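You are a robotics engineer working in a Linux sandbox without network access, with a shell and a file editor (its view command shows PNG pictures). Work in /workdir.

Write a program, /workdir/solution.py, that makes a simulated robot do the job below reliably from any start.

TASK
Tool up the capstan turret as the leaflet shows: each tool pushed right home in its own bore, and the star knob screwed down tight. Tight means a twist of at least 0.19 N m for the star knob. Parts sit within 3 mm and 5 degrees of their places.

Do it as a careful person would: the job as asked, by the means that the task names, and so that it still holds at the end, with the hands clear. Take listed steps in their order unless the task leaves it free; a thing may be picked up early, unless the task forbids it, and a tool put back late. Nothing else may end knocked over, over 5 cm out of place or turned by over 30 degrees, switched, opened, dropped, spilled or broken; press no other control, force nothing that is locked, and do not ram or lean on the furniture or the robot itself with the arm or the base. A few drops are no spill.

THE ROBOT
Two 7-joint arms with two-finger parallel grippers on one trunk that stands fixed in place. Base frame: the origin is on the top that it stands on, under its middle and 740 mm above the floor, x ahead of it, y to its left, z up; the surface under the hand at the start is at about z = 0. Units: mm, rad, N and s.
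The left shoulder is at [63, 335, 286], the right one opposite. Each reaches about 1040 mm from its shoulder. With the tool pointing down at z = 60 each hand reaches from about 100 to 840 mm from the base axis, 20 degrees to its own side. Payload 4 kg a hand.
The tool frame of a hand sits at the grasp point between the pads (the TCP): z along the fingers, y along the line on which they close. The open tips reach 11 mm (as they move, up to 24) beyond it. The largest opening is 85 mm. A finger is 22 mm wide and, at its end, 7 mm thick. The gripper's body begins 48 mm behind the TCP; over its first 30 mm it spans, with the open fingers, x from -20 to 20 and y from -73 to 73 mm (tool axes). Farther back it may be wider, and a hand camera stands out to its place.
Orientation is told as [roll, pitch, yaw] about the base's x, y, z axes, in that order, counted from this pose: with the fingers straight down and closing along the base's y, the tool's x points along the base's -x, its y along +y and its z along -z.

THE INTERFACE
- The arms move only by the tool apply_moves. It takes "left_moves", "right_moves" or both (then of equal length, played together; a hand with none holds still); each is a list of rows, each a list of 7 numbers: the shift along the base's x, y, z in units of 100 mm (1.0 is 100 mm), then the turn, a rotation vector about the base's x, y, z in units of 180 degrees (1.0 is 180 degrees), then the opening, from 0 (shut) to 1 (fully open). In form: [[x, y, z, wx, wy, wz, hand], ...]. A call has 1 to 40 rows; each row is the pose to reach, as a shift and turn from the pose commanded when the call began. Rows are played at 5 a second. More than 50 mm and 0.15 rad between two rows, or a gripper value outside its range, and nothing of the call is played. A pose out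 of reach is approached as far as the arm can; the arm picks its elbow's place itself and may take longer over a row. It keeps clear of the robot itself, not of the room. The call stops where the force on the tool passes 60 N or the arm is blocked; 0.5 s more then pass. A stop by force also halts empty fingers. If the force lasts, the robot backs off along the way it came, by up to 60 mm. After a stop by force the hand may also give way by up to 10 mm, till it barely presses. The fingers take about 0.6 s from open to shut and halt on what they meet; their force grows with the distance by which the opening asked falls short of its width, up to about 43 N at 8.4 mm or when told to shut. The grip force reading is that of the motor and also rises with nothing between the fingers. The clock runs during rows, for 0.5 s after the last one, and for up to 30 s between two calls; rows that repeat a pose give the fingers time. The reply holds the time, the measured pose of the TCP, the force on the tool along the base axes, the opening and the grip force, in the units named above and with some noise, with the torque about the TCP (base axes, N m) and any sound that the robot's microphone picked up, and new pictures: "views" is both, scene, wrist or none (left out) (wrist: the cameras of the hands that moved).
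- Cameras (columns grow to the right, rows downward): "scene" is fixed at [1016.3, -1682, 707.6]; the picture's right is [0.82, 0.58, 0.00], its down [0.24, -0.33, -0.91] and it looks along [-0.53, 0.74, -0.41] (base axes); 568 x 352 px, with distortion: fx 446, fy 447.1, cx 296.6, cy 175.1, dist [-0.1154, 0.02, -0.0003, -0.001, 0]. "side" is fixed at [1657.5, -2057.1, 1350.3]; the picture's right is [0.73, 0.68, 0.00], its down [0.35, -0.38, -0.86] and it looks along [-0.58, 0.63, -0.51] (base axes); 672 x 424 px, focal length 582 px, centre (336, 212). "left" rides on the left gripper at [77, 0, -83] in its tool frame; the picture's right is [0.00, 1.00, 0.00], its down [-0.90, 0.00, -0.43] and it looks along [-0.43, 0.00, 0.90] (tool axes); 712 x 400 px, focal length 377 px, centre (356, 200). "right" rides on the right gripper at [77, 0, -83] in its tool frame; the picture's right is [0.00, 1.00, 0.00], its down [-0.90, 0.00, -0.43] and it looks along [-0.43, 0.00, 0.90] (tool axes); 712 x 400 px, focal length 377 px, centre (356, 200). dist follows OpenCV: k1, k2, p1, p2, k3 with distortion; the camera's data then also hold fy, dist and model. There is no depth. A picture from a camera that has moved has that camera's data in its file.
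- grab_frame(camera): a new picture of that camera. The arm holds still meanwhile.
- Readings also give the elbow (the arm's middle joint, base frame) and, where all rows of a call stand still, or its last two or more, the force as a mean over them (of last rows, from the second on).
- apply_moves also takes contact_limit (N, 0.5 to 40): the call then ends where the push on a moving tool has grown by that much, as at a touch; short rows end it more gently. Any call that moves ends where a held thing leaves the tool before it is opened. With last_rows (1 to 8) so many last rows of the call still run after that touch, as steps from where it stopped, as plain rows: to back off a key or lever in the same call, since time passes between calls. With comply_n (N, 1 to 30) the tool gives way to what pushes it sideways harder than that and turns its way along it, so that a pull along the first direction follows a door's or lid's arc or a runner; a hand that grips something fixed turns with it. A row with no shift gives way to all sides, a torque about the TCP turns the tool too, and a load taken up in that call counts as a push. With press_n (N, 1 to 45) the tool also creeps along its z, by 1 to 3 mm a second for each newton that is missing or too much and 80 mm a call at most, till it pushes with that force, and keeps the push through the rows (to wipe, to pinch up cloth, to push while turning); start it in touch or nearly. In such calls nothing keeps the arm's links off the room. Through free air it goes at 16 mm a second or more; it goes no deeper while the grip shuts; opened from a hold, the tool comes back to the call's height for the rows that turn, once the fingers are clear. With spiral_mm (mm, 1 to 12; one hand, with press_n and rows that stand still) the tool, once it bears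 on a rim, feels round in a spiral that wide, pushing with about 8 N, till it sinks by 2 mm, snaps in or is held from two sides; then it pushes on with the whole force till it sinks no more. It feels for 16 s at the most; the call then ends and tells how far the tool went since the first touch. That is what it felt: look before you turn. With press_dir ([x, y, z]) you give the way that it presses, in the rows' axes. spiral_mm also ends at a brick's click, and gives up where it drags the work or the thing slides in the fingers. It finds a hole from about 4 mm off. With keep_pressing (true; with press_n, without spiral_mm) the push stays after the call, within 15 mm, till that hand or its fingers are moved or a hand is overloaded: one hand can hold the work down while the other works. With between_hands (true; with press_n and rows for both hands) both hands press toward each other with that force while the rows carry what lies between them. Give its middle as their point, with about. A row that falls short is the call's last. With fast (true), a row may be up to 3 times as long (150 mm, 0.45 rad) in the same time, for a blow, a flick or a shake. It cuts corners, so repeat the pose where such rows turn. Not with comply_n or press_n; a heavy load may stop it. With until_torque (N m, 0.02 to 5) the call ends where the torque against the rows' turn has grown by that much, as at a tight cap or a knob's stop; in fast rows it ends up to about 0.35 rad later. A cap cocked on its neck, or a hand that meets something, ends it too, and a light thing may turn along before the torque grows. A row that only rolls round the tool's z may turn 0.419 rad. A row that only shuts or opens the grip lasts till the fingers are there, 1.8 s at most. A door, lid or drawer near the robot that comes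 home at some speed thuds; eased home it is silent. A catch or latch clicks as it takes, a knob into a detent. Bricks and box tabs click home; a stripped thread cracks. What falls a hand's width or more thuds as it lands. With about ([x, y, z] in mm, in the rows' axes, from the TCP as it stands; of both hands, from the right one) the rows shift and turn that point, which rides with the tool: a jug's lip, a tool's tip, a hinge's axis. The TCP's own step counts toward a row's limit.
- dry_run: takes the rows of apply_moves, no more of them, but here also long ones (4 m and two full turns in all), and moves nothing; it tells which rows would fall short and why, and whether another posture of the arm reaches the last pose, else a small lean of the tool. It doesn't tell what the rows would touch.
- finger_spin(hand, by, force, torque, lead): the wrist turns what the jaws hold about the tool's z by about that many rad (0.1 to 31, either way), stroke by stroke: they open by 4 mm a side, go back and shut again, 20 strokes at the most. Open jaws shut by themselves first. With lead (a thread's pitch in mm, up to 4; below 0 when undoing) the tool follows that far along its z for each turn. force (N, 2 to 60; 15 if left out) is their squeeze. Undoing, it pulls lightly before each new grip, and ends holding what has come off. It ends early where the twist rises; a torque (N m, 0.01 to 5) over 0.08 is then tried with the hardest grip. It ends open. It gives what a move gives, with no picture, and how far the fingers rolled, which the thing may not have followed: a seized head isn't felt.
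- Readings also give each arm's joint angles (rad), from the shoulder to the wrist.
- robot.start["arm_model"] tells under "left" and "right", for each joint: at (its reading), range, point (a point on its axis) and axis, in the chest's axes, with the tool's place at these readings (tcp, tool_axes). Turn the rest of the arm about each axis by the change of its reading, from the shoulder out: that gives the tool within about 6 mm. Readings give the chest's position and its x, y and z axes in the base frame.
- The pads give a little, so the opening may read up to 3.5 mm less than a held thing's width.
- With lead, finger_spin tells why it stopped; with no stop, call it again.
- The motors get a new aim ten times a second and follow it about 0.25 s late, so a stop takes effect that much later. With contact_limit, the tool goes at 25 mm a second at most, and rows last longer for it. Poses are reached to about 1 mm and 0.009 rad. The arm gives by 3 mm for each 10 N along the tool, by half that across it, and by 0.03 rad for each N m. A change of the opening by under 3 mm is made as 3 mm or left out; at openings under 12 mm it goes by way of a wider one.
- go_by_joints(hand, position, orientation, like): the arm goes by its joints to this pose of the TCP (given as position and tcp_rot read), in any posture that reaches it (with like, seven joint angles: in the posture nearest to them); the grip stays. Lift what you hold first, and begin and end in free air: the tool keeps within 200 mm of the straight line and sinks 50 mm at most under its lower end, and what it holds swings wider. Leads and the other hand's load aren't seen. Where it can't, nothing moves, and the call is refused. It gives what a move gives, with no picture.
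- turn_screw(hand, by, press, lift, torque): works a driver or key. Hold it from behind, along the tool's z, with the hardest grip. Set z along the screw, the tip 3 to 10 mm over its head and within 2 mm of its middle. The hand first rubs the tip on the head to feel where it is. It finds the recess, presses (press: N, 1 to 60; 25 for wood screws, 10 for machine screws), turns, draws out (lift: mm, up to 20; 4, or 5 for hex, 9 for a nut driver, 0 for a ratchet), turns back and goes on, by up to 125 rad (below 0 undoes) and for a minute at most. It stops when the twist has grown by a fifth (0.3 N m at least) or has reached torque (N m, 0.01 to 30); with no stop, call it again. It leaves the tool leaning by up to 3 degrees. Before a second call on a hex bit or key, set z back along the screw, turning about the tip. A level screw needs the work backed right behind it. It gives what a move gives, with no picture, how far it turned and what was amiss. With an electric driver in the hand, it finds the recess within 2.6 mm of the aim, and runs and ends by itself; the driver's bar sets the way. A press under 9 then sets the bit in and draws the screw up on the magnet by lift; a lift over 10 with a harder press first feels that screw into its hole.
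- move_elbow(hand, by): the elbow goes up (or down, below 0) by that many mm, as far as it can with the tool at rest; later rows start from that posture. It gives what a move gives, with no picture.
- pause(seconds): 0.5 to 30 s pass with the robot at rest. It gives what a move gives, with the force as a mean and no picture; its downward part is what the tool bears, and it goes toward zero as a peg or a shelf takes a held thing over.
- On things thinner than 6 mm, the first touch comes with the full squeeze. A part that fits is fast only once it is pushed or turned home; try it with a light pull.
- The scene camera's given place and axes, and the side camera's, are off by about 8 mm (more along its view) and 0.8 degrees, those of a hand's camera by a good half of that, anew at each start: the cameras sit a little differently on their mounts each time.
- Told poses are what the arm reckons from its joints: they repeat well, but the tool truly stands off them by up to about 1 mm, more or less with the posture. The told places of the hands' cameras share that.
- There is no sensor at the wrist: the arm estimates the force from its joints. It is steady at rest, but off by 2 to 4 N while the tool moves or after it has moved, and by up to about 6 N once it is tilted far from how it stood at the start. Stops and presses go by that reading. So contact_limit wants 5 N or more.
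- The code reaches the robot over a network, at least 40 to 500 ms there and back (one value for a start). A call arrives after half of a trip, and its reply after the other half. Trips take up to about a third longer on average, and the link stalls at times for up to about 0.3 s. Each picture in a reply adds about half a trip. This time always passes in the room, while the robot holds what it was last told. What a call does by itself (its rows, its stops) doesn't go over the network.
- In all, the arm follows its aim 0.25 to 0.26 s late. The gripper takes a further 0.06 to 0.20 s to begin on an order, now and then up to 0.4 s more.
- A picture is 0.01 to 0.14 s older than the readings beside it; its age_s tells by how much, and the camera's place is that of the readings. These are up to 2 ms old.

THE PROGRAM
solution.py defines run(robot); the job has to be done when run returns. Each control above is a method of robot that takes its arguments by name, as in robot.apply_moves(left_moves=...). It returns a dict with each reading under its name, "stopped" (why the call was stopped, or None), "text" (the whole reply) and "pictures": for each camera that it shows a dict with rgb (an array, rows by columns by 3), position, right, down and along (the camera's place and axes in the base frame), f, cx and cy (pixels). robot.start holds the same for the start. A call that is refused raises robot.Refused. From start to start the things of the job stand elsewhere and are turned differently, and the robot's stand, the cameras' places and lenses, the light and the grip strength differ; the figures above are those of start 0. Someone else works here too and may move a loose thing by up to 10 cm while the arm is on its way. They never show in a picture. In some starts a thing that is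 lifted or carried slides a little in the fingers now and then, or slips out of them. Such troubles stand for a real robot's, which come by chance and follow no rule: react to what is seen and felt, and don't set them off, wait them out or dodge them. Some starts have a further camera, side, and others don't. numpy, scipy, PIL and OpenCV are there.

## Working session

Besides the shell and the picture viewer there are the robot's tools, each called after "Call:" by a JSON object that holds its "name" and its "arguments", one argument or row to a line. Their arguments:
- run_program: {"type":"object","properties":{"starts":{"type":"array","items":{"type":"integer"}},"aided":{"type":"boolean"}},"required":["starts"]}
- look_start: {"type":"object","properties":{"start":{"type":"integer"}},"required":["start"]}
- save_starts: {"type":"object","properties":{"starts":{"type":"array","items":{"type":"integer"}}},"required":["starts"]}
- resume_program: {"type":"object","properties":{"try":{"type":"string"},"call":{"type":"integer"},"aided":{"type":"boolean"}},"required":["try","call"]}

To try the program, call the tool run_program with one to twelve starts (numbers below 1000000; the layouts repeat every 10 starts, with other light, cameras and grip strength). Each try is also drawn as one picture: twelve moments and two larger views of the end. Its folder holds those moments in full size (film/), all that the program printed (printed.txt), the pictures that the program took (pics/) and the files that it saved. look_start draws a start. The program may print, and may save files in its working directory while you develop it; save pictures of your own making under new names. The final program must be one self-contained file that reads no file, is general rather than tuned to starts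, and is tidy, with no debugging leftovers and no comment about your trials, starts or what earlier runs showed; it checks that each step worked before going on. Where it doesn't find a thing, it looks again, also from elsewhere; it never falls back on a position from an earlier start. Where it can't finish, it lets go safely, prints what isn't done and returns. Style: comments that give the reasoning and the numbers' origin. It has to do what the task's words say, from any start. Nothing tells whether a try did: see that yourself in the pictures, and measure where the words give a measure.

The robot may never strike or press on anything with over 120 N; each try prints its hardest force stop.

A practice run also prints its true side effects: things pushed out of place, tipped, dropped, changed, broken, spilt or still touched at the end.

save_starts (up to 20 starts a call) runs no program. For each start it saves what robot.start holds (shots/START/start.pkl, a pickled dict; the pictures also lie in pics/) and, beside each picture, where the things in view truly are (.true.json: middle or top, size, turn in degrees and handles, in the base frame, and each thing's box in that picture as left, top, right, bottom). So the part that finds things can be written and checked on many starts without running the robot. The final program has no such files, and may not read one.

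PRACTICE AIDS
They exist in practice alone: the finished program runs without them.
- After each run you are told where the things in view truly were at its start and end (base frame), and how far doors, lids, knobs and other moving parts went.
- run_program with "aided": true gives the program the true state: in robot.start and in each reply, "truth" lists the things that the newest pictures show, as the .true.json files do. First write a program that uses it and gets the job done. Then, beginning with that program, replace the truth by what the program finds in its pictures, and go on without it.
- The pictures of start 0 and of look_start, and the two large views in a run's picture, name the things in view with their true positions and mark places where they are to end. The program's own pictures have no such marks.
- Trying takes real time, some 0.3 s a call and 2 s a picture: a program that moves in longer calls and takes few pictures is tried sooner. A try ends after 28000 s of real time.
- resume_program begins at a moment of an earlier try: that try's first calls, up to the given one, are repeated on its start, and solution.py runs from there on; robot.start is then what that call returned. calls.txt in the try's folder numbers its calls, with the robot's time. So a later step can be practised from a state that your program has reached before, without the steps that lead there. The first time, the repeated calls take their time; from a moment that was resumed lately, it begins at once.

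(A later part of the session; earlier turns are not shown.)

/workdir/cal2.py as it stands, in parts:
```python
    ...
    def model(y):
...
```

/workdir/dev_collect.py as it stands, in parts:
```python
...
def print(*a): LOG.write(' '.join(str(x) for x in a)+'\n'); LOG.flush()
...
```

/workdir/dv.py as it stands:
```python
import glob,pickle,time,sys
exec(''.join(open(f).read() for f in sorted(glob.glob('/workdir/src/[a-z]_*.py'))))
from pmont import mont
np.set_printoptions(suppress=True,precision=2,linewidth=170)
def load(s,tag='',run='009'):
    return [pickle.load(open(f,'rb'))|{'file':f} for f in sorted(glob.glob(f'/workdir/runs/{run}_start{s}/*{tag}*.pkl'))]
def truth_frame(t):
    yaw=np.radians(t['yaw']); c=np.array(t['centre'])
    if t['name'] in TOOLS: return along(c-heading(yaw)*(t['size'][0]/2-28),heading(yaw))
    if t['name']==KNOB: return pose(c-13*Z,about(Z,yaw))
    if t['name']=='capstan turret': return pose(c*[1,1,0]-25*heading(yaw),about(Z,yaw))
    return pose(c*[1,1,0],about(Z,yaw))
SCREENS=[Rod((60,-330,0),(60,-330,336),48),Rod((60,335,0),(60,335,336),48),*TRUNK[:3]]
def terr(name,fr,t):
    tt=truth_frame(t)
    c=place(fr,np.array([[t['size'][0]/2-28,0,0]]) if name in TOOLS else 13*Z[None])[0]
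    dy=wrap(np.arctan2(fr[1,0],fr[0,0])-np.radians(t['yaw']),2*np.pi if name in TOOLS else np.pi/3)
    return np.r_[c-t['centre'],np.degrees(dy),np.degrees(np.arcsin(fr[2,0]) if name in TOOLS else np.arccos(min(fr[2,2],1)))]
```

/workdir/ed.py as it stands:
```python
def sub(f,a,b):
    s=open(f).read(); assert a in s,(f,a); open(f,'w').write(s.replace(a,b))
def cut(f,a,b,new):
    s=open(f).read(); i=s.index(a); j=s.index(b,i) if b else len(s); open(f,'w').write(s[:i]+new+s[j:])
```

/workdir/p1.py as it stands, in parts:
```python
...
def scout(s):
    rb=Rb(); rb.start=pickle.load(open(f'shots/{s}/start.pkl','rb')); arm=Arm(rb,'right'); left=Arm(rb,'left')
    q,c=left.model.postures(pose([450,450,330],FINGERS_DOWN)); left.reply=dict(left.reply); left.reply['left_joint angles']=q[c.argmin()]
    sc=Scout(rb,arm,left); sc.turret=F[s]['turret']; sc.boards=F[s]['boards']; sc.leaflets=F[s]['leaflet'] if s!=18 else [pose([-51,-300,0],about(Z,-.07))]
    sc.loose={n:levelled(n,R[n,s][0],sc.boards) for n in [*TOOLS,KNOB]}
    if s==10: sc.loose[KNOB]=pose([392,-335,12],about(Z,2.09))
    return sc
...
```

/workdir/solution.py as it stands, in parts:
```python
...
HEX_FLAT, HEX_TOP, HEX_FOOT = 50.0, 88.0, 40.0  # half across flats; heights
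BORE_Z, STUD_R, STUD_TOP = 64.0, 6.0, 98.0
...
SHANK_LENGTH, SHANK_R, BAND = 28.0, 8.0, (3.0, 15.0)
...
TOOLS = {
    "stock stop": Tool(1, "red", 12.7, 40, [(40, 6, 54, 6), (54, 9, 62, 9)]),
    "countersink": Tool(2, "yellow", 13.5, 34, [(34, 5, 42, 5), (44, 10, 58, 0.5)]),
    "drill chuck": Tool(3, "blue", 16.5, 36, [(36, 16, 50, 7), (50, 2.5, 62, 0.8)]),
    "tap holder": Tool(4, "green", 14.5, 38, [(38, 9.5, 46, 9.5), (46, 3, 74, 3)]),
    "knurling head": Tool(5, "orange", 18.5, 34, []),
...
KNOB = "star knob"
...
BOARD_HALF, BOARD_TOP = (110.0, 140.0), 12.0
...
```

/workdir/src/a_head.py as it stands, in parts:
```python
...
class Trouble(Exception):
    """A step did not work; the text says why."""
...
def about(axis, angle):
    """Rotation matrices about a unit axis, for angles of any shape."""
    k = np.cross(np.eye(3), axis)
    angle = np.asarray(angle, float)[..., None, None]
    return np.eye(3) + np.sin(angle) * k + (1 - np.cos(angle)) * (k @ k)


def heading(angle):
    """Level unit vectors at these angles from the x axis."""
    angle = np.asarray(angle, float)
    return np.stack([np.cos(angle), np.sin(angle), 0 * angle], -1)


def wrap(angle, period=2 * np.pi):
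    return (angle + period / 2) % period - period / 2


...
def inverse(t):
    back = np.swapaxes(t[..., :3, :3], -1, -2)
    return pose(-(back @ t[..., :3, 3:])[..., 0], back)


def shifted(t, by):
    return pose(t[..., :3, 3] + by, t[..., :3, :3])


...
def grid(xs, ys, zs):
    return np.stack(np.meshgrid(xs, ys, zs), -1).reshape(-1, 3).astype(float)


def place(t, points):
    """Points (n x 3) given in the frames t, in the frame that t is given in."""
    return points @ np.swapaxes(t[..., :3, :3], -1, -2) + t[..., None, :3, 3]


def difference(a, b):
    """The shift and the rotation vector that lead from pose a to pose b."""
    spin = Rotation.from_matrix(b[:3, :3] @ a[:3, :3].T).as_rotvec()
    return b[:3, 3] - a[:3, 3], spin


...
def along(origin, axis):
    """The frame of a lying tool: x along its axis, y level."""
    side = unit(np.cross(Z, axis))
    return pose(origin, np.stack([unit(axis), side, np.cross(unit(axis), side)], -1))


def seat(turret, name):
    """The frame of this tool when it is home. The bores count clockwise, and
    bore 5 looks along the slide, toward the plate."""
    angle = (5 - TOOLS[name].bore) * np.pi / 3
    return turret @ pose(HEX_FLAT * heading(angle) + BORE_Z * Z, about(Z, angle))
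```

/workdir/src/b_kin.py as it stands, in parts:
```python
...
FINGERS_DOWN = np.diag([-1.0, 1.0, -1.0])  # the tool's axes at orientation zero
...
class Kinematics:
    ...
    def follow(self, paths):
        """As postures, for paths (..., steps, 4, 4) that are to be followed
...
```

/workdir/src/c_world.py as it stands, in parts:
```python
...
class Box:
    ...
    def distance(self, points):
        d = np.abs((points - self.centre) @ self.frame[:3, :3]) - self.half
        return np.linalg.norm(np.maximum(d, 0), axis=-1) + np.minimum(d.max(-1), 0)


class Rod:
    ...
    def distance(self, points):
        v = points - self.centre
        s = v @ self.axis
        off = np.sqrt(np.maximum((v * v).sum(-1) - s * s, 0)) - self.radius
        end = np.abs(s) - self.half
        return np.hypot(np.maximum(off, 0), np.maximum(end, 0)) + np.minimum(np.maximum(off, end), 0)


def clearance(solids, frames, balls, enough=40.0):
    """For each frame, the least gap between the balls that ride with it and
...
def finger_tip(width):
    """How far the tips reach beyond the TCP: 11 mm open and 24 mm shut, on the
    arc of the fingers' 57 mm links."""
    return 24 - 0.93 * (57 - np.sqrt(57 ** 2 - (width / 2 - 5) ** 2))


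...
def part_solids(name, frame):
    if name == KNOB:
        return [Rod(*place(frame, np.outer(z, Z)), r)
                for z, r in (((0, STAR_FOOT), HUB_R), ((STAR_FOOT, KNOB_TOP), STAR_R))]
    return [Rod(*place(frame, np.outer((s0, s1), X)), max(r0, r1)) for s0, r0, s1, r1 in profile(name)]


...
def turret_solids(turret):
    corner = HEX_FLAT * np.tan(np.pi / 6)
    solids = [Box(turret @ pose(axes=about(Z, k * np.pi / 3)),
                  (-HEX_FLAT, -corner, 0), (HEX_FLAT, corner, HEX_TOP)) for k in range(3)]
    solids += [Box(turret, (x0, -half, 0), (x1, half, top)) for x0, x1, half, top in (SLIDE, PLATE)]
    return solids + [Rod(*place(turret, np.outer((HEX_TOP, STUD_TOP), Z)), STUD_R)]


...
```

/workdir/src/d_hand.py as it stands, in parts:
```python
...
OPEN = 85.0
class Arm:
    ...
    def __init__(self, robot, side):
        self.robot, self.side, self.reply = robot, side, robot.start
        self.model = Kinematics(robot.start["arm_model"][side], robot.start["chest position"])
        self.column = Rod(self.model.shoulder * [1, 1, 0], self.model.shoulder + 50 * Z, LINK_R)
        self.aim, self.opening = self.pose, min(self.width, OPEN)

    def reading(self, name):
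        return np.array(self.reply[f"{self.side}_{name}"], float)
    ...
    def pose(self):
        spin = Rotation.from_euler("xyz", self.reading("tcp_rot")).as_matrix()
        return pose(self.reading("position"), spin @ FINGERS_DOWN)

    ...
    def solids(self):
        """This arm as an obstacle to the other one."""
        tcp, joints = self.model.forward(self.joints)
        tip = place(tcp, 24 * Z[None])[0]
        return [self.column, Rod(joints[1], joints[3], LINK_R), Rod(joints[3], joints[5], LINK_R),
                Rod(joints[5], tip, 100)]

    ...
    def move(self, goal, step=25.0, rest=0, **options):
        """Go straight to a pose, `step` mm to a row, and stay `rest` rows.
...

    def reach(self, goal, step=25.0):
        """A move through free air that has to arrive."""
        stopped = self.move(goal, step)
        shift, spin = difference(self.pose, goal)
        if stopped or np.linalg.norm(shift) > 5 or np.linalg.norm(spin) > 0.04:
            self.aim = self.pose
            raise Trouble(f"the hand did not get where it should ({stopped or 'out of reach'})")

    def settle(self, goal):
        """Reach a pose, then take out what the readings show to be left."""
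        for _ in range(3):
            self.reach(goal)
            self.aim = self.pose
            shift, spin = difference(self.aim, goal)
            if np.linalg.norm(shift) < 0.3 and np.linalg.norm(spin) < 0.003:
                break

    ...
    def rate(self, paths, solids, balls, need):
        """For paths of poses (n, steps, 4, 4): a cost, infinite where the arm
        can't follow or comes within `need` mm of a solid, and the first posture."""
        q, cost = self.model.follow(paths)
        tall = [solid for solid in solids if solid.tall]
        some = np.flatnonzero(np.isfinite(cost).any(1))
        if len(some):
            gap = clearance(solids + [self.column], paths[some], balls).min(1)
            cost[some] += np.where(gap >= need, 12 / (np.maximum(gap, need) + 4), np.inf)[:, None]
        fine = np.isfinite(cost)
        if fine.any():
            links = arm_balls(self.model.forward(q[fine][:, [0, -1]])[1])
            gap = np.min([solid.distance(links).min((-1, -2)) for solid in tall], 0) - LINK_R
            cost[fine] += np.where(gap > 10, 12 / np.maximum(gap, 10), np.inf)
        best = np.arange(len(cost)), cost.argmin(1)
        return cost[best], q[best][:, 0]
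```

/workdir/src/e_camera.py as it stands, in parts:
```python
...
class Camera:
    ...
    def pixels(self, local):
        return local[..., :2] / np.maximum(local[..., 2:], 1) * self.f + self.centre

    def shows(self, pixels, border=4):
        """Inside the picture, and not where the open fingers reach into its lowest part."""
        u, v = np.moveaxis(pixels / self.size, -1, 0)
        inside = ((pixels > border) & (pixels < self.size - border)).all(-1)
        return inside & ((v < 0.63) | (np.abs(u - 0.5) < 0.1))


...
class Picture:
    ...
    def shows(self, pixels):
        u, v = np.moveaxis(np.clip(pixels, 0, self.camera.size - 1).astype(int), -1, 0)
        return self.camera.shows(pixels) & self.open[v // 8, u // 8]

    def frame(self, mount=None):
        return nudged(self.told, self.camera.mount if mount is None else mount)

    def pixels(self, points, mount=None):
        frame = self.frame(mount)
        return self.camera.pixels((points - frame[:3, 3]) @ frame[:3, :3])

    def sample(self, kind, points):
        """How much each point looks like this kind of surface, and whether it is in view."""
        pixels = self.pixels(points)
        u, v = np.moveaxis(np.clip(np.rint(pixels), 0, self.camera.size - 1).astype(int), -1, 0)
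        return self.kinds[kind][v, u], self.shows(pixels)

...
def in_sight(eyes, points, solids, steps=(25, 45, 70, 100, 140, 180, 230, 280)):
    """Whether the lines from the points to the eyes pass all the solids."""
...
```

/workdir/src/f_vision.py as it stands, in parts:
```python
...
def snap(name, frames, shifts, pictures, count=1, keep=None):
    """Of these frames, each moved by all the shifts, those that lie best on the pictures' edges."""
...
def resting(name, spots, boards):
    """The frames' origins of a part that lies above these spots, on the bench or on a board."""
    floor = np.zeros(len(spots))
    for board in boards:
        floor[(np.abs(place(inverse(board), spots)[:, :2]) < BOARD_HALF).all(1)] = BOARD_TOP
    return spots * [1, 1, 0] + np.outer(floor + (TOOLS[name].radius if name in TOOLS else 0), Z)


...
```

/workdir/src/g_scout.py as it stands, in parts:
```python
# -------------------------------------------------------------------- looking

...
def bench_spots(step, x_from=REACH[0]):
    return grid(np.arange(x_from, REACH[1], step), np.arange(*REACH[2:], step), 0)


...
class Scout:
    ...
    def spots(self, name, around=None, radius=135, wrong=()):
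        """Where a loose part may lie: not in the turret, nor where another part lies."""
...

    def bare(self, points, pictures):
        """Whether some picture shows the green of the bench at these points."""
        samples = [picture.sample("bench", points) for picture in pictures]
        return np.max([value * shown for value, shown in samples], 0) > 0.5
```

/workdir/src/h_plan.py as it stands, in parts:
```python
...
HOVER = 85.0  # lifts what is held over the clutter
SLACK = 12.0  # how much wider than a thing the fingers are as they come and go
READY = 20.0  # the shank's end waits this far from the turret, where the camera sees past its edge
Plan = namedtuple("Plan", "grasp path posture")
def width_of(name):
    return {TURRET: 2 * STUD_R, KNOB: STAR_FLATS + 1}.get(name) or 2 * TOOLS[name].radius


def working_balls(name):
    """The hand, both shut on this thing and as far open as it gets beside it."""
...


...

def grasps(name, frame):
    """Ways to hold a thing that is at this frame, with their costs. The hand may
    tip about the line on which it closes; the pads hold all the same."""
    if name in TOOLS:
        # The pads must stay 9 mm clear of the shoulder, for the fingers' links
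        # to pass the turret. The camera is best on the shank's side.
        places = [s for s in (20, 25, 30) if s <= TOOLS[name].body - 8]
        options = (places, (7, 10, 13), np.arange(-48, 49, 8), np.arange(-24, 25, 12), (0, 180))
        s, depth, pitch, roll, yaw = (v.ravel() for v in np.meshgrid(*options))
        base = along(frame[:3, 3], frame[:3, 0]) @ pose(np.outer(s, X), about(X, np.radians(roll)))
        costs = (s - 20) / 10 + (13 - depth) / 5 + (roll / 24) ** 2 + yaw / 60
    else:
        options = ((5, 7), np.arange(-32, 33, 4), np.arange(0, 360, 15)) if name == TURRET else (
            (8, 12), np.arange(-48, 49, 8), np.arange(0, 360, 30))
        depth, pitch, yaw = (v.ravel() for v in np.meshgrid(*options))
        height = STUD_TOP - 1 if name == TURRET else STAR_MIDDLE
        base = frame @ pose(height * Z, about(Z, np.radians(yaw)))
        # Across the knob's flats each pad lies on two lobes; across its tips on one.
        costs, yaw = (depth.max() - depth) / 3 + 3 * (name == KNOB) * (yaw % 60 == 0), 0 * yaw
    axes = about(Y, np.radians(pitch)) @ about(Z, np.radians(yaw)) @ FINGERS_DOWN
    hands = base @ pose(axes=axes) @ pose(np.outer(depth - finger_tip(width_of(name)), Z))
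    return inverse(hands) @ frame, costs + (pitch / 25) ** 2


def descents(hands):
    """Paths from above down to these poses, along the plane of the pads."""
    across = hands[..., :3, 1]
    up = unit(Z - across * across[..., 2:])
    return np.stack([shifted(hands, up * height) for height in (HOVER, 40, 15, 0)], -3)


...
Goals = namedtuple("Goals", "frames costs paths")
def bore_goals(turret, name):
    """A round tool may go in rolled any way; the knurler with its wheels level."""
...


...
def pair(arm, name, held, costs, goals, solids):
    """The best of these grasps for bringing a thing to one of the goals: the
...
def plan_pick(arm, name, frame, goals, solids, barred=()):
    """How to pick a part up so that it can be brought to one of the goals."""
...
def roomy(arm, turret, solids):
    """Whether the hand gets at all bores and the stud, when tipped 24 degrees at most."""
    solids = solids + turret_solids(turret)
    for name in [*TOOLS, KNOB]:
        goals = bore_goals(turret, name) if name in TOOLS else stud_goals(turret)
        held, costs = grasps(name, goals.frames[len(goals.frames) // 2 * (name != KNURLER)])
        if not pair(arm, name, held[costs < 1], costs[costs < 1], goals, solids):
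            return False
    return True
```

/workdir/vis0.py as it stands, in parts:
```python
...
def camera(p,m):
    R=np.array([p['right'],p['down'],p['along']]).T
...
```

```bash
cd /workdir; cat > p2.py <<'E'
exec(open('p1.py').read().split("if __name__")[0])
for s,n,d in ((11,'tap holder',0),(15,'countersink',0),(15,'tap holder',0),(15,KNOB,0),(19,'countersink',60),(10,KNURLER,0),(13,KNURLER,0)):
    sc=scout(s); arm=sc.arm; sc.turret=shifted(sc.turret,d*X); fr=sc.loose[n]
    print(s,n,fr[:3,3],'yaw',np.degrees(np.arctan2(fr[1,0],fr[0,0])),'pitch',np.degrees(np.arcsin(fr[2,0])),'turret',sc.turret[:3,3],np.degrees(np.arctan2(sc.turret[1,0],sc.turret[0,0])))
    held,costs=grasps(n,fr); paths=descents(fr@inverse(held)); solids=sc.solids([n])
    q,c=arm.model.follow(paths); print('  kin ok',np.isfinite(c).any(1).sum(),'of',len(held))
    for so in solids+[arm.column]:
        g=clearance([so],paths,working_balls(n)).min(1)
        if (g<2).mean()>.3: print('   ',type(so).__name__,so.centre,(g<2).mean(),g.max())
    cost,q=arm.rate(paths,solids,working_balls(n),2); print('  pick ok',np.isfinite(cost).sum())
    for o,f in sc.loose.items():
        if o!=n and np.linalg.norm(f[:3,3]-fr[:3,3])<130: print('   near',o,f[:3,3],np.degrees(np.arctan2(f[1,0],f[0,0])))
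    print('   boards',[(b[:2,3].round(),round(np.degrees(np.arctan2(b[1,0],b[0,0])))) for b in sc.boards])
E
python p2.py
```

```text
11 tap holder [ 444.63 -325.78   14.5 ] yaw 130.85292860310642 pitch 2.294099429677299e-11 turret [ 223.   -710.65   -0.  ] 96.610093331233
  kin ok 900 of 1170
    Box [   0.    0. -250.] 0.8769230769230769 7.500000000008015
    Box [ 279.17 -396.95    6.  ] 0.9709401709401709 5.347401099356614
  pick ok 0
   boards [(array([ 261., -989.]), 81), (array([ 279., -397.]), 97)]
15 countersink [ 467.5  -359.04   13.5 ] yaw 121.80337376838008 pitch 7.750093340922371e-07 turret [ 245.7  -664.01    0.  ] 93.8496757928407
  kin ok 687 of 780
    Box [   0.    0. -250.] 0.9282051282051282 6.500000202896956
    Box [ 292.14 -358.58    6.  ] 0.9487179487179487 6.522866067844437
  pick ok 0
   boards [(array([ 292., -359.]), 95), (array([ 257., -950.]), 87)]
15 tap holder [ 152.41 -214.94   14.5 ] yaw -117.94467600501383 pitch -2.731772216904309e-06 turret [ 245.7  -664.01    0.  ] 93.8496757928407
  kin ok 374 of 1170
    Box [   0.    0. -250.] 0.8769230769230769 7.499998569647403
    Box [ 292.14 -358.58    6.  ] 0.5658119658119658 15.197053561510316
    Rod [  60.1 -330.   167.9] 0.48547008547008547 40.0
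  pick ok 16
   boards [(array([ 292., -359.]), 95), (array([ 257., -950.]), 87)]
15 star knob [ 271.19 -273.97   12.  ] yaw 46.75634850519005 pitch 1.0408658588886977e-06 turret [ 245.7  -664.01    0.  ] 93.8496757928407
  kin ok 148 of 312
  pick ok 148
   boards [(array([ 292., -359.]), 95), (array([ 257., -950.]), 87)]
19 countersink [ 182.44 -168.41   13.5 ] yaw -179.2967133135812 pitch 6.919536359564741e-06 turret [ 271.84 -338.57    0.  ] 92.74182180493563
  kin ok 390 of 780
    Box [   0.    0. -250.] 0.9282051282051282 6.50000181153041
    Box [223.73 -43.01   6.  ] 1.0 0.916410431897015
  pick ok 0
   near tap holder [ 268.31 -151.95   26.5 ] 29.235236402920535
   near die holder [183.47 -69.73  32.5 ] -152.1104982651697
   boards [(array([ 246., -623.]), 94), (array([224., -43.]), 92)]
10 knurling head [  101.21 -1076.89    20.04] yaw -82.41014975978548 pitch -3.093183006511688 turret [ 218.09 -663.94    0.  ] 81.23304759254385
  kin ok 141 of 390
    Box [   0.    0. -250.] 0.6564102564102564 11.429390434434822
  pick ok 46
   boards [(array([ 250., -979.]), 83), (array([ 282., -369.]), 85)]
13 knurling head [ 329.21 -289.87   18.6 ] yaw -128.49564754046668 pitch -1.4792833882250668e-05 turret [ 200.91 -354.6    -0.  ] 91.6012347575227
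  kin ok 246 of 390
    Box [   0.    0. -250.] 0.6871794871794872 11.599992254490473
    Box [ 200.91 -354.6    44.  ] 0.30512820512820515 40.0
  pick ok 71
   boards [(array([ 216., -638.]), 87), (array([237.,  -9.]), 93)]
```

```bash
cd /workdir; cat dev_collect.py | head -70; grep -n "finger_spin" -r ex*.py | head; grep -rn "spiral" runs/*/printed.txt | head -5; grep -n "finger_spin\|twist" runs/00[3-8]*/printed.txt | head -12 | cut -c1-700
```

```text
import pickle,time
LOG=open('log.txt','w')
def print(*a): LOG.write(' '.join(str(x) for x in a)+'\n'); LOG.flush()
class Col:
    def __init__(s,robot):
        s.robot=robot; s.arm=Arm(robot,'right'); s.left=Arm(robot,'left'); s.camera=Camera(robot.start['pictures']['right']); s.n=0
        s.T={t['name']:t for t in robot.start['truth']}; s.extra=[]
    def solids(s): return [BENCH,*TRUNK,*s.left.solids(),*s.extra]
    def go(s,hands,cost):
        arm=s.arm; q,c=arm.model.postures(hands); balls=hand_balls(85)
        gap=clearance(s.solids()+[arm.column],hands,balls)
        c=c+np.where(gap>25,cost,np.inf)[:,None]+0.25*np.abs((q-arm.joints)*[1,1,1,1,1,1,.4]).sum(-1)
        for i in np.argsort(c,axis=None)[:40]:
            k,j=np.unravel_index(i,c.shape)
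            if not np.isfinite(c[k,j]): break
            route=arm.route(q[k,j],s.solids(),balls)
            if route:
                t0=arm.reply['time_s']
                try: arm.travel(route,hands[k])
                except Trouble as e: print(e,hands[k].round(2).tolist(),q[k,j].round(2).tolist()); continue
                print('travel',len(route),'dt %.1f'%(arm.reply['time_s']-t0),'dq',np.round(arm.joints-q[k,j],2),'miss',np.round(difference(arm.pose,hands[k])[0],1),np.round(difference(arm.pose,hands[k])[1],3))
                return k
        print('no way')
    def pic(s,tag):
        r=s.robot.grab_frame(camera='right'); p=dict(r['pictures']['right']); p['truth']=r['truth']; p['hand']=s.arm.pose; p['q']=s.arm.joints
        for t in r['truth']: s.T[t['name']]=t
        pickle.dump(p,open('%02d_%s.pkl'%(s.n,tag),'wb')); s.n+=1
def run(robot):
    c=Col(robot); arm=c.arm
    park=pose([450,450,330],FINGERS_DOWN); q,cost=c.left.model.postures(park)
    c.left.travel(c.left.route(q[cost.argmin()],[BENCH,*TRUNK,*arm.solids()],hand_balls(85)),park)
    hands=lookouts(); hands=hands[np.isfinite(arm.model.postures(hands)[1].min(-1))]
    eyes=hands@LENS; local=place(inverse(eyes),CELLS)
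    seen=c.camera.shows(c.camera.pixels(local),30)&(np.linalg.norm(local,axis=-1)<600)&in_sight(eyes[:,None,:3,3],CELLS,[arm.column,*TRUNK[:3]])
    want=seen.any(0)*1.; print(len(hands),want.mean())
    for i in range(12):
        gain=seen@want
        if gain.max()<3: break
        k=c.go(hands,-6*gain/gain.max()); c.pic('survey'); print('gain',gain[k],gain.max()); want[seen[k]]=0
    t=c.T['capstan turret']; yaw=np.radians(t['yaw']); turret=pose(np.array(t['centre'])*[1,1,0]-25*heading(yaw),about(Z,yaw))
    c.extra=turret_solids(turret)+[Box(pose(),(-600,-2000,0),(480,2000,55))]
    if 'turret leaflet' in c.T:
        t=c.T['turret leaflet']; yaw=np.radians(t['yaw'])-np.pi/2; print(t)
        c.extra.append(leaflet_solid(pose(np.array(t['centre'])*[1,1,0]+t['size'][1]/2*heading(yaw),about(Z,yaw))))
    for name in ['capstan turret',*TOOLS,KNOB]:
        big=name=='capstan turret'; target=turret[:3,3]+70*Z if big else np.array(c.T[name]['centre'])
        hands=vantages(c.camera,target,210 if big else 190); eyes=(hands@LENS)[:,:3,3]
        ok=in_sight(eyes,target+18*Z*big,[arm.column,*TRUNK,*c.extra[-1:]*(len(c.extra)>7)]); hands,eyes=hands[ok],eyes[ok]; sides=unit(eyes-target); cost=2*(1-sides[:,2])
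        for i in range(4 if big else 2):
            k=c.go(hands,cost)
            if k is None: break
            c.pic(name.split()[0]); cost=cost+6*np.clip(1-np.linalg.norm(sides-sides[k],axis=1)/0.8,0,1)
            if big: cost=cost+4*np.clip(hands[:,:3,0]@hands[k,:3,0],0,1)
ex5.py:28:        h.last=r=robot.finger_spin(hand=a,by=25,force=20,torque=0.3,lead=1.75); print(r['text'].split('truth')[0]); h.sync(a); h.truth('star knob','capstan turret')
ex6.py:11:        h.last=r=robot.finger_spin(hand=a,by=3,force=20,torque=tq,lead=2); h.extra(); h.sync(a); h.truth('star knob','capstan turret')
runs/006_start0/printed.txt:149:stopped: the twist at the wrist rose to the torque asked for
runs/007_start0/printed.txt:46:    | stopped: the twist at the wrist rose to the torque asked for
runs/007_start0/printed.txt:51:    | stopped: the twist at the wrist rose to the torque asked for
runs/007_start0/printed.txt:56:    | stopped: the twist at the wrist rose to the torque asked for
runs/007_start0/printed.txt:61:    | stopped: the twist at the wrist rose to the torque asked for
```

```bash
cd /workdir; sed -n 105,175p runs/006_start0/printed.txt | cut -c1-260 | grep -v "^left\|chest\|joint ang\|elbow"; sed -n 1,45p runs/007_start0/printed.txt | cut -c1-220 | head -48
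```

```text
right_position: [217.9, -664.5, 124.1]
right_tcp_rot: [0.01, 0.001, -1.922]
right_contact_force: [0.7, 0.9, -0.1]
right_mean force: [0.42, 0.83, -0.63]
right_wrist_torque: [0.09, 0.14, -0.11]
right_grip_width: 66.7
right_gripper_force: 0.0
fingers rolled: 12.566
strokes: 5
    TRUTH star knob [218.0, -664.0, 103.0] -20.0 0 [90.0, 117.0]
    TRUTH capstan turret [222.0, -639.0, 49.0] 81.0 0 [0.0, 98.0]
time_s: 233.5
right_position: [218.2, -663.7, 122.7]
right_tcp_rot: [-0.016, -0.014, 1.067]
right_contact_force: [-0.1, 1.7, 0.0]
right_mean force: [0.12, 1.65, 0.05]
right_wrist_torque: [-0.08, -0.07, 0.05]
right_grip_width: 66.7
right_gripper_force: 0.1
fingers rolled: 7.4
strokes: 5
stopped: the twist at the wrist rose to the torque asked for
    TRUTH star knob [218.0, -664.0, 101.0] -89.0 0 [88.0, 115.0]
    TRUTH capstan turret [222.0, -639.0, 49.0] 81.0 0 [0.0, 98.0]
    TRUTH star knob [218.0, -664.0, 101.0] -89.0 0 [88.0, 115.0]
go right [ 218.1 -663.6  122.6] d [ 0.2  0.  -0.1] err [-0.002  0.001 -0.   ] F [0.5, 1.7, 0.7] T [-0.11, 0.07, 0.0] w 64.0 0.0 None
go right [ 218.1 -663.6  122.6] d [ 0.3 -0.1  0. ] err [-0.002  0.001 -0.   ] F [0.7, 1.4, 0.4] T [-0.05, 0.11, 0.02] w 45.1 43.1 None
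go right [ 218.1 -663.6  122.6] d [ 0.3 -0.1  0. ] err [-0.002  0.001 -0.012] F [0.3, 1.3, 0.3] T [-0.04, 0.12, 0.29] w 45.1 42.9 None
    TRUTH star knob [218.0, -664.0, 101.0] -89.0 0 [88.0, 115.0]
    TRUTH capstan turret [222.0, -639.0, 49.0] 81.0 0 [0.0, 98.0]
go right [ 218.1 -663.6  122.6] d [ 0.3 -0.1  0. ] err [-0.002  0.001 -0.012] F [0.2, 1.3, 0.3] T [-0.07, 0.07, 0.44] w 45.1 42.4 None
    TRUTH star knob [218.0, -664.0, 101.0] -90.0 0 [88.0, 115.0]
    TRUTH capstan turret [222.0, -639.0, 49.0] 81.0 0 [0.0, 98.0]
go right [ 218.1 -663.6  122.6] d [ 0.3 -0.1  0. ] err [-0.002  0.001 -0.011] F [-0.6, 1.6, -0.2] T [-0.13, -0.02, 0.47] w 45.1 42.1 None
    TRUTH star knob [218.0, -664.0, 101.0] -91.0 0 [88.0, 115.0]
    TRUTH capstan turret [222.0, -639.0, 49.0] 81.0 0 [0.0, 98.0]
go right [ 218.1 -663.6  122.6] d [ 0.3 -0.1  0. ] err [-0.002  0.001 -0.011] F [-0.5, 1.3, 0.6] T [-0.06, -0.04, 0.4] w 45.1 42.9 None
    TRUTH star knob [218.0, -664.0, 101.0] -91.0 0 [88.0, 115.0]
    TRUTH capstan turret [222.0, -639.0, 49.0] 81.0 0 [0.0, 98.0]
go right [ 218.1 -663.6  122.6] d [ 0.3 -0.1  0. ] err [-0.002  0.001 -0.011] F [-0.1, 0.7, 0.7] T [0.03, -0.03, 0.42] w 45.1 42.5 None
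    TRUTH star knob [218.0, -664.0, 101.0] -92.0 0 [88.0, 115.0]
    TRUTH capstan turret [222.0, -639.0, 49.0] 81.0 0 [0.0, 98.0]
go right [ 218.1 -663.6  122.6] d [ 0.3 -0.1  0. ] err [-0.002  0.001 -0.011] F [-0.5, 1.0, 0.6] T [0.05, -0.01, 0.37] w 45.1 42.3 None
    TRUTH star knob [218.0, -664.0, 101.0] -93.0 0 [88.0, 115.0]
    TRUTH capstan turret [222.0, -639.0, 49.0] 81.0 0 [0.0, 98.0]
go right [ 218.1 -663.6  122.6] d [ 0.3 -0.1  0. ] err [-0.002  0.001 -0.021] F [-0.9, 1.1, 0.5] T [-0.01, -0.04, 0.54] w 45.1 43.2 None
    TRUTH star knob [218.0, -664.0, 101.0] -93.0 0 [88.0, 115.0]
    TRUTH capstan turret [222.0, -639.0, 49.0] 81.0 0 [0.0, 98.0]
go right [ 218.1 -663.6  122.6] d [ 0.3 -0.1  0. ] err [ 0.     0.    -0.033] F [-1.6, 1.0, 0.5] T [0.0, -0.04, 1.18] w 45.1 43.0 None
    TRUTH star knob [218.0, -664.0, 101.0] -93.0 0 [88.0, 115.0]
    TRUTH capstan turret [222.0, -639.0, 49.0] 81.0 0 [0.0, 98.0]
go right [ 218.1 -663.6  122.6] d [0.3 0.  0. ] err [ 0.    0.   -0.04] F [-1.6, 0.7, 0.2] T [0.07, -0.02, 1.34] w 45.1 42.7 None
    TRUTH star knob [218.0, -664.0, 101.0] -93.0 0 [88.0, 115.0]
    TRUTH capstan turret [222.0, -639.0, 49.0] 81.0 0 [0.0, 98.0]
go right [ 218.1 -663.6  122.6] d [0.4 0.1 0. ] err [ 0.     0.    -0.046] F [-1.4, 0.9, 0.3] T [-0.06, -0.05, 1.56] w 45.1 42.7 None
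    TRUTH star knob [218.0, -664.0, 101.0] -93.0 0 [88.0, 115.0]
    TRUTH capstan turret [222.0, -639.0, 49.0] 81.0 0 [0.0, 98.0]
go right [ 218.1 -663.6  122.6] d [0.4 0.1 0. ] err [ 0.     0.    -0.053] F [-2.1, 0.8, 0.3] T [-0.01, -0.08, 1.69] w 45.1 42.7 None
    TRUTH star knob [218.0, -664.0, 101.0] -93.0 0 [88.0, 115.0]
    TRUTH capstan turret [222.0, -639.0, 49.0] 81.0 0 [0.0, 98.0]
go right [ 218.1 -663.6  122.6] d [0.5 0.2 0. ] err [ 0.    0.   -0.06] F [-1.7, 1.0, 0.2] T [0.03, -0.05, 1.86] w 45.1 43.2 None
    TRUTH star knob [218.0, -664.0, 101.0] -93.0 0 [88.0, 115.0]
    TRUTH capstan turret [222.0, -639.0, 49.0] 81.0 0 [0.0, 98.0]
go right [ 218.1 -663.6  122.6] d [0.4 0.1 0. ] err [ 0.     0.    -0.063] F [1.0, 1.3, 0.0] T [0.01, -0.03, 2.06] w 45.6 42.8 None
    TRUTH star knob [218.0, -664.0, 101.0] -93.0 0 [88.0, 115.0]
    TRUTH capstan turret [222.0, -639.0, 49.0] 81.0 0 [0.0, 98.0]
go right [ 218.5 -663.5  122.6] d [0.1 0.  0. ] err [0.    0.    0.002] F [0.7, -0.5, -0.3] T [0.13, 0.05, 0.11] w 59.9 0.0 None
    | fingers rolled: 0.0
    | strokes: 2
```

```bash
cd /workdir; cat > tmp/e1.py <<'E'
from ed import *
d='src/d_hand.py'
sub(d,"""        self.aim, self.opening = self.pose, min(self.width, OPEN)
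""","""        self.aim, self.opening = self.pose, min(self.width, OPEN)
        self.barred = []  # poses that have turned out not to be usable
""")
cut(d,"    def reach(self, goal","    def settle",'''    def reach(self, goal, step=25.0):
        """A move through free air that has to arrive."""
        for _ in range(2):  # the command may be some mm off the reading after a touch
            stopped = self.move(goal, step)
            shift, spin = difference(self.pose, goal)
            if stopped:
                break
            if np.linalg.norm(shift) < 2.5 and np.linalg.norm(spin) < 0.03:
                return
            self.aim = self.pose
        raise Trouble(f"the hand did not get where it should ({stopped or 'out of reach'})")

''')
sub(d,"""        tall = [solid for solid in solids if solid.tall]
""","""        for barred in self.barred:
            shift, axes = np.moveaxis(paths[:, 0, :3, 3] - barred[:3, 3], -1, 0), paths[:, 0, :3, :3]
            cost[(np.linalg.norm(shift, axis=0) < 25) & (np.linalg.norm(axes - barred[:3, :3], axis=(1, 2)) < 0.2)] = np.inf
        tall = [solid for solid in solids if solid.tall]
""")
h='src/h_plan.py'
sub(h,"SLACK = 12.0","SLACK = 10.0")
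cut(h,"def grasps(","def descents",'''def grasps(name, frame, anyhow=False):
    """Ways to hold a thing that is at this frame, with their costs. The hand may
    tip about the line on which it closes; the pads hold all the same. anyhow:
    also those that will only do to bring a tool out of a corner."""
    if name in TOOLS:
        # The pads must stay 9 mm clear of the shoulder, for the fingers' links
        # to pass the turret. The camera has to be on the shank's side to watch it.
        places = [s for s in (20, 25, 30) if s <= TOOLS[name].body - 8]
        options = (places, (7, 10, 13), np.arange(-48, 49, 8), np.arange(-24, 25, 12), [0])
        if anyhow:
            options = ([4, 12, *places], (3.5, 7, 10), np.arange(-48, 49, 12), np.arange(-27, 28, 9), (0, 180))
        s, depth, pitch, roll, yaw = (v.ravel() for v in np.meshgrid(*options))
        base = along(frame[:3, 3], frame[:3, 0]) @ pose(np.outer(s, X), about(X, np.radians(roll)))
        costs = np.abs(s - 20) / 10 + ((13 - depth) / 5) ** 2 + (roll / 24) ** 2 + yaw / 180
    else:
        options = ((5, 7), np.arange(-32, 33, 4), np.arange(0, 360, 15)) if name == TURRET else (
            (8, 12), np.arange(-48, 49, 8), np.arange(0, 360, 60) + 30 * anyhow * np.arange(2)[:, None])
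        depth, pitch, yaw = (v.ravel() for v in np.meshgrid(*options))
        height = STUD_TOP - 1 if name == TURRET else STAR_MIDDLE
        base = frame @ pose(height * Z, about(Z, np.radians(yaw)))
        costs, yaw = (depth.max() - depth) / 3 + 3 * (name == KNOB) * (yaw % 60 != 0), 0 * yaw
    axes = about(Y, np.radians(pitch)) @ about(Z, np.radians(yaw)) @ FINGERS_DOWN
    hands = base @ pose(axes=axes) @ pose(np.outer(depth - finger_tip(width_of(name)), Z))
    return inverse(hands) @ frame, costs + (pitch / 25) ** 2


''')
E
grep -n "yaw % 60" src/h_plan.py; python - <<'E'
import numpy as np
# knob: star radius = 23.3 - 1.7 cos(6a): hollow at a=0 (x). Flats (two lobes) across x; y is at 90 deg -> cos(540)=-1 -> tip
for yaw in (0,30): 
    a=np.arange(720)*np.pi/360; r=23.3-1.7*np.cos(6*a); print(yaw,2*(r*np.sin(a-np.radians(yaw))).max())
E
```

```text
43:        costs, yaw = (depth.max() - depth) / 3 + 3 * (name == KNOB) * (yaw % 60 == 0), 0 * yaw
0 50.0
30 45.387153583959375
```

```bash
cd /workdir; python - <<'E'
s=open('tmp/e1.py').read()
s=s.replace("np.arange(0, 360, 60) + 30 * anyhow * np.arange(2)[:, None])","np.arange(0, 360, 30))")
s=s.replace("""        costs, yaw = (depth.max() - depth) / 3 + 3 * (name == KNOB) * (yaw % 60 != 0), 0 * yaw
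""","""        # Across the knob's flats each pad lies on two lobes; across its tips on one.
        costs, yaw = (depth.max() - depth) / 3 + 3 * (name == KNOB) * (yaw % 60 == 0), 0 * yaw
""")
s+='''
cut(h,"def bore_goals","def stud_goals",\'\'\'def bore_goals(turret, name):
    """A round tool may go in rolled any way. The knurler's wheels are best level
    at once; else it is turned in its bore afterwards."""
    rolls = np.radians(np.arange(-48, 49, 12) if name != KNURLER else np.arange(0, 360, 12))
    off = np.abs(wrap(rolls, np.pi)) * (name == KNURLER)
    return Goals(seat(turret, name) @ pose(axes=about(X, rolls)), 4 * (off > 0.01) + 3 * off, insertions)


def rest_goals(arm, name, spots, solids):
    """Ways to lie at these spots, from which a hand that points straight down can take it again."""
    if name == KNOB:
        upright, rolls = pose(spots[:, None], about(Z, np.arange(12) * np.pi / 6)), [0]
    else:
        upright, rolls = pose(spots[:, None], about(Z, np.arange(8) * np.pi / 4)), np.arange(0, 360, 15)
    upright = upright.reshape(-1, 4, 4)
    held, costs = grasps(name, pose())
    again, _ = arm.rate(descents(upright @ inverse(held[costs.argmin()])), solids, working_balls(name), -1e3)
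    order = np.argsort(again)[:min(np.isfinite(again).sum(), 40)]
    frames = upright[order, None] @ pose(axes=about(X, np.radians(rolls)))
    return Goals(frames.reshape(-1, 4, 4), np.repeat(again[order], len(rolls)), set_downs)


\'\'\')
cut(h,"def plan_pick","def plan_shove",\'\'\'def plan_pick(arm, name, frame, goals, solids):
    """How to pick a part up so that it can be brought to one of the goals."""
    held, costs = grasps(name, frame, anyhow=goals.paths is set_downs)
    paths = descents(frame @ inverse(held))
    cost, q = arm.rate(paths, solids, working_balls(name), 1.5)
    some = np.flatnonzero(np.isfinite(cost))
    found = pair(arm, name, held[some], (cost + costs)[some], goals, solids)
    return found and Plan(*(values[some[found[0]]] for values in (held, paths, q)))


\'\'\')
'''
open('tmp/e1.py','w').write(s)
E
PYTHONPATH=. python tmp/e1.py; sed -n 20,150p src/h_plan.py | grep -n "def " 
```

```text
2:def leaning(hands):
6:def grasps(name, frame, anyhow=False):
33:def descents(hands):
40:def insertions(hands, seats):
47:def screwings(hands, _):
54:def set_downs(hands, _):
62:def bore_goals(turret, name):
70:def rest_goals(arm, name, spots, solids):
84:def stud_goals(turret):
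89:def pair(arm, name, held, costs, goals, solids):
107:def plan_pick(arm, name, frame, goals, solids):
117:def plan_shove(arm, name, start, end, solids):
129:def roomy(arm, turret, solids):
```

```bash
cd /workdir; cat > tmp/e2.py <<'E'
from ed import *
h='src/h_plan.py'
cut(h,"def bore_goals","def stud_goals",'''def rolled(name, frames, costs, paths):
    """Goals for a tool at these frames. A round one may have rolled any way; the
    knurler's wheels are best level at once, else it is turned in its bore later."""
    rolls = np.radians(np.arange(0, 360, 12) if name == KNURLER else np.arange(-48, 49, 12))
    off = np.abs(wrap(rolls, np.pi)) * (name == KNURLER)
    frames = frames[:, None] @ pose(axes=about(X, rolls))
    return Goals(frames.reshape(-1, 4, 4), np.add.outer(costs, 4 * (off > 0.01) + 3 * off).ravel(), paths)


def bore_goals(turret, name):
    return rolled(name, seat(turret, name)[None], [0], insertions)


def rest_goals(arm, name, spots, solids):
    """Ways to lie at these spots, such that the best grasp can take it again."""
    frames = pose(spots[:, None], about(Z, np.arange(12) * np.pi / 6)).reshape(-1, 4, 4)
    held, costs = grasps(name, pose())
    again, _ = arm.rate(descents(frames @ inverse(held[costs.argmin()])), solids, working_balls(name), 0)
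    best = np.argsort(again)[:min(np.isfinite(again).sum(), 24)]
    if name == KNOB:
        return Goals(frames[best], again[best], set_downs)
    return rolled(name, frames[best], again[best], set_downs)


''')
sub(h,"    some = np.flatnonzero(np.isfinite(cost))\n","    some = np.argsort(cost + costs)[:min(np.isfinite(cost).sum(), 400)]\n")
sub(h,"goals.frames[len(goals.frames) // 2 * (name != KNURLER)]","seat(turret, name) if name in TOOLS else goals.frames[0]")
sub(h,"        if not pair(arm, name, held[costs < 1], costs[costs < 1], goals, solids):","        if not pair(arm, name, held[costs < 1], costs[costs < 1], goals, solids):")
g='src/g_scout.py'
cut(g,"    def bare(self","# ---------" if False else "",'''    def bare(self, points):
        """Whether the overview shows the green of the bench at these points."""
        samples = [picture.sample("bench", points) for picture in self.overview]
        return np.max([value * shown for value, shown in samples], 0) > 0.5

    def free_spots(self, name, keep_off):
        """Where a part can be laid down: flat all round for 90 mm, in case it
        rolls, clear of all else, and at a distance that suits the arm."""
        spots = bench_spots(25)
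        reach = np.linalg.norm((spots - self.arm.model.shoulder)[:, :2], axis=1)
        spots = resting(name, spots[(reach > 270) & (reach < 650)], self.boards)
        others = self.solids([name])[1:] + [Rod(at - 50 * Z, at + 200 * Z, 130) for at in keep_off]
        gap = np.min([solid.distance(spots * [1, 1, 0] + 30 * Z) for solid in others
                      if solid.centre[2] > BOARD_TOP], 0)
        for radius in (90, 65, 45):
            around = spots[:, None] + np.vstack([r * heading(np.arange(12) * np.pi / 6) for r in (radius / 2, radius)])
            floor = resting(KNOB, around.reshape(-1, 3), self.boards).reshape(around.shape)
            flat = (floor[..., 2] > 0).all(1) | ((floor[..., 2] == 0) & self.bare(floor)).all(1)
            fine = np.flatnonzero(flat & (gap > radius + 20))
            if len(fine) >= 5:
                break
        return spots[fine[::len(fine) // 16 + 1]]

    def held_part(self, name, grasp, picture):
        """Where a part sits in the hand. It may have slid in the plane of the pads."""
        hand, half = self.arm.pose, width_of(name) / 2

        def keep(points, pixels):  # the pads hide its flanks, and what lies behind them
            x, y, _ = place(grasp, points).T
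            inside = ((pixels > 4) & (pixels < self.camera.size - 4)).all(-1)
            return inside & ((x > 13) | (np.abs(y) < half - 5))

        pads = pose((finger_tip(2 * half) - 10) * Z)
        tips = pads @ pose(axes=about(Y, np.radians(np.arange(-20, 21, 2.5)))) @ inverse(pads)
        steps = np.arange(-9, 9.1, 1.5)
        starts = [hand @ grasp, *snap(name, hand @ tips @ grasp, grid(steps, 0, steps) @ hand[:3, :3].T, [picture], 2, keep)]
        spread = [3, 3, 3, 0.05, 0.05, 0.05] if name == KNOB else [3, 1, 3, 0.1 * (name == KNURLER), 0.05, 0.02]
        fits = [fit(name, start, [picture], spread, (1.5, 1, 0.6, 0.4), keep) for start in starts]
        best = fits[np.argmax([f.support for f in fits] + np.array([0.03, 0, 0]))]
        return Fit(inverse(hand) @ best.frame, best.support, best.matches)

    def turret_in(self, picture, held=None, grasp=None):
        """The turret in one picture, past the tools in it and what the hand holds."""
        hiding = [solid for name, frame in self.mounted.items() for solid in part_solids(name, self.turret @ frame)]
        if held:
            hiding += part_solids(held, self.arm.pose @ grasp)

        def keep(points, pixels):
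            free = in_sight(picture.frame()[:3, 3], place(self.turret, points), hiding, np.arange(4, 200, 6))
            return free & picture.shows(pixels) & (pixels[:, 1] < 0.58 * self.camera.size[1] if held else True)

        return fit(TURRET, self.turret, [picture], [3, 3, 0.7, 0, 0, 0.03], (4, 2, 1, 0.6), keep)

    def mounted_part(self, name, pictures):
        """A part at or near its place on the turret: (score from 0 to 1, its frame in the turret's)."""
        if name == KNOB:
            starts = self.turret @ pose(HEX_TOP * Z, about(Z, np.radians(np.arange(0, 60, 4))))
            shifts, spread = grid(0, 0, np.arange(0, 13)), [1, 1, 3, 0.01, 0.01, 0.1]
        else:
            rolls = np.radians(np.arange(0, 180, 6) if name == KNURLER else [0])
            starts = seat(self.turret, name) @ pose(axes=about(X, rolls))
            shifts = np.outer(np.arange(0, SHANK_LENGTH), starts[0, :3, 0])
            spread = [3, 0.7, 0.7, 0.1 * (name == KNURLER), 0.01, 0.01]
        body = turret_solids(self.turret)[:3]
        start = snap(name, starts, shifts, pictures)[0]
        fits = []
        for picture in pictures:
            def keep(points, pixels):
                free = in_sight(picture.frame()[:3, 3], place(start, points), body, RAY_STEPS)
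                return free & picture.shows(pixels)
            fits.append(fit(name, start, [picture], spread, (1.5, 1, 0.7), keep))
        best = max(fits, key=lambda f: f.support)
        return best.support, inverse(self.turret) @ best.frame


''')
E
PYTHONPATH=. python tmp/e2.py; tail -5 src/g_scout.py; head -3 src/h_plan.py
```

```text
            fits.append(fit(name, start, [picture], spread, (1.5, 1, 0.7), keep))
        best = max(fits, key=lambda f: f.support)
        return best.support, inverse(self.turret) @ best.frame


# ------------------------------------------------------------------- planning
# A grasp is the frame of the held thing in the hand's tool frame.
```

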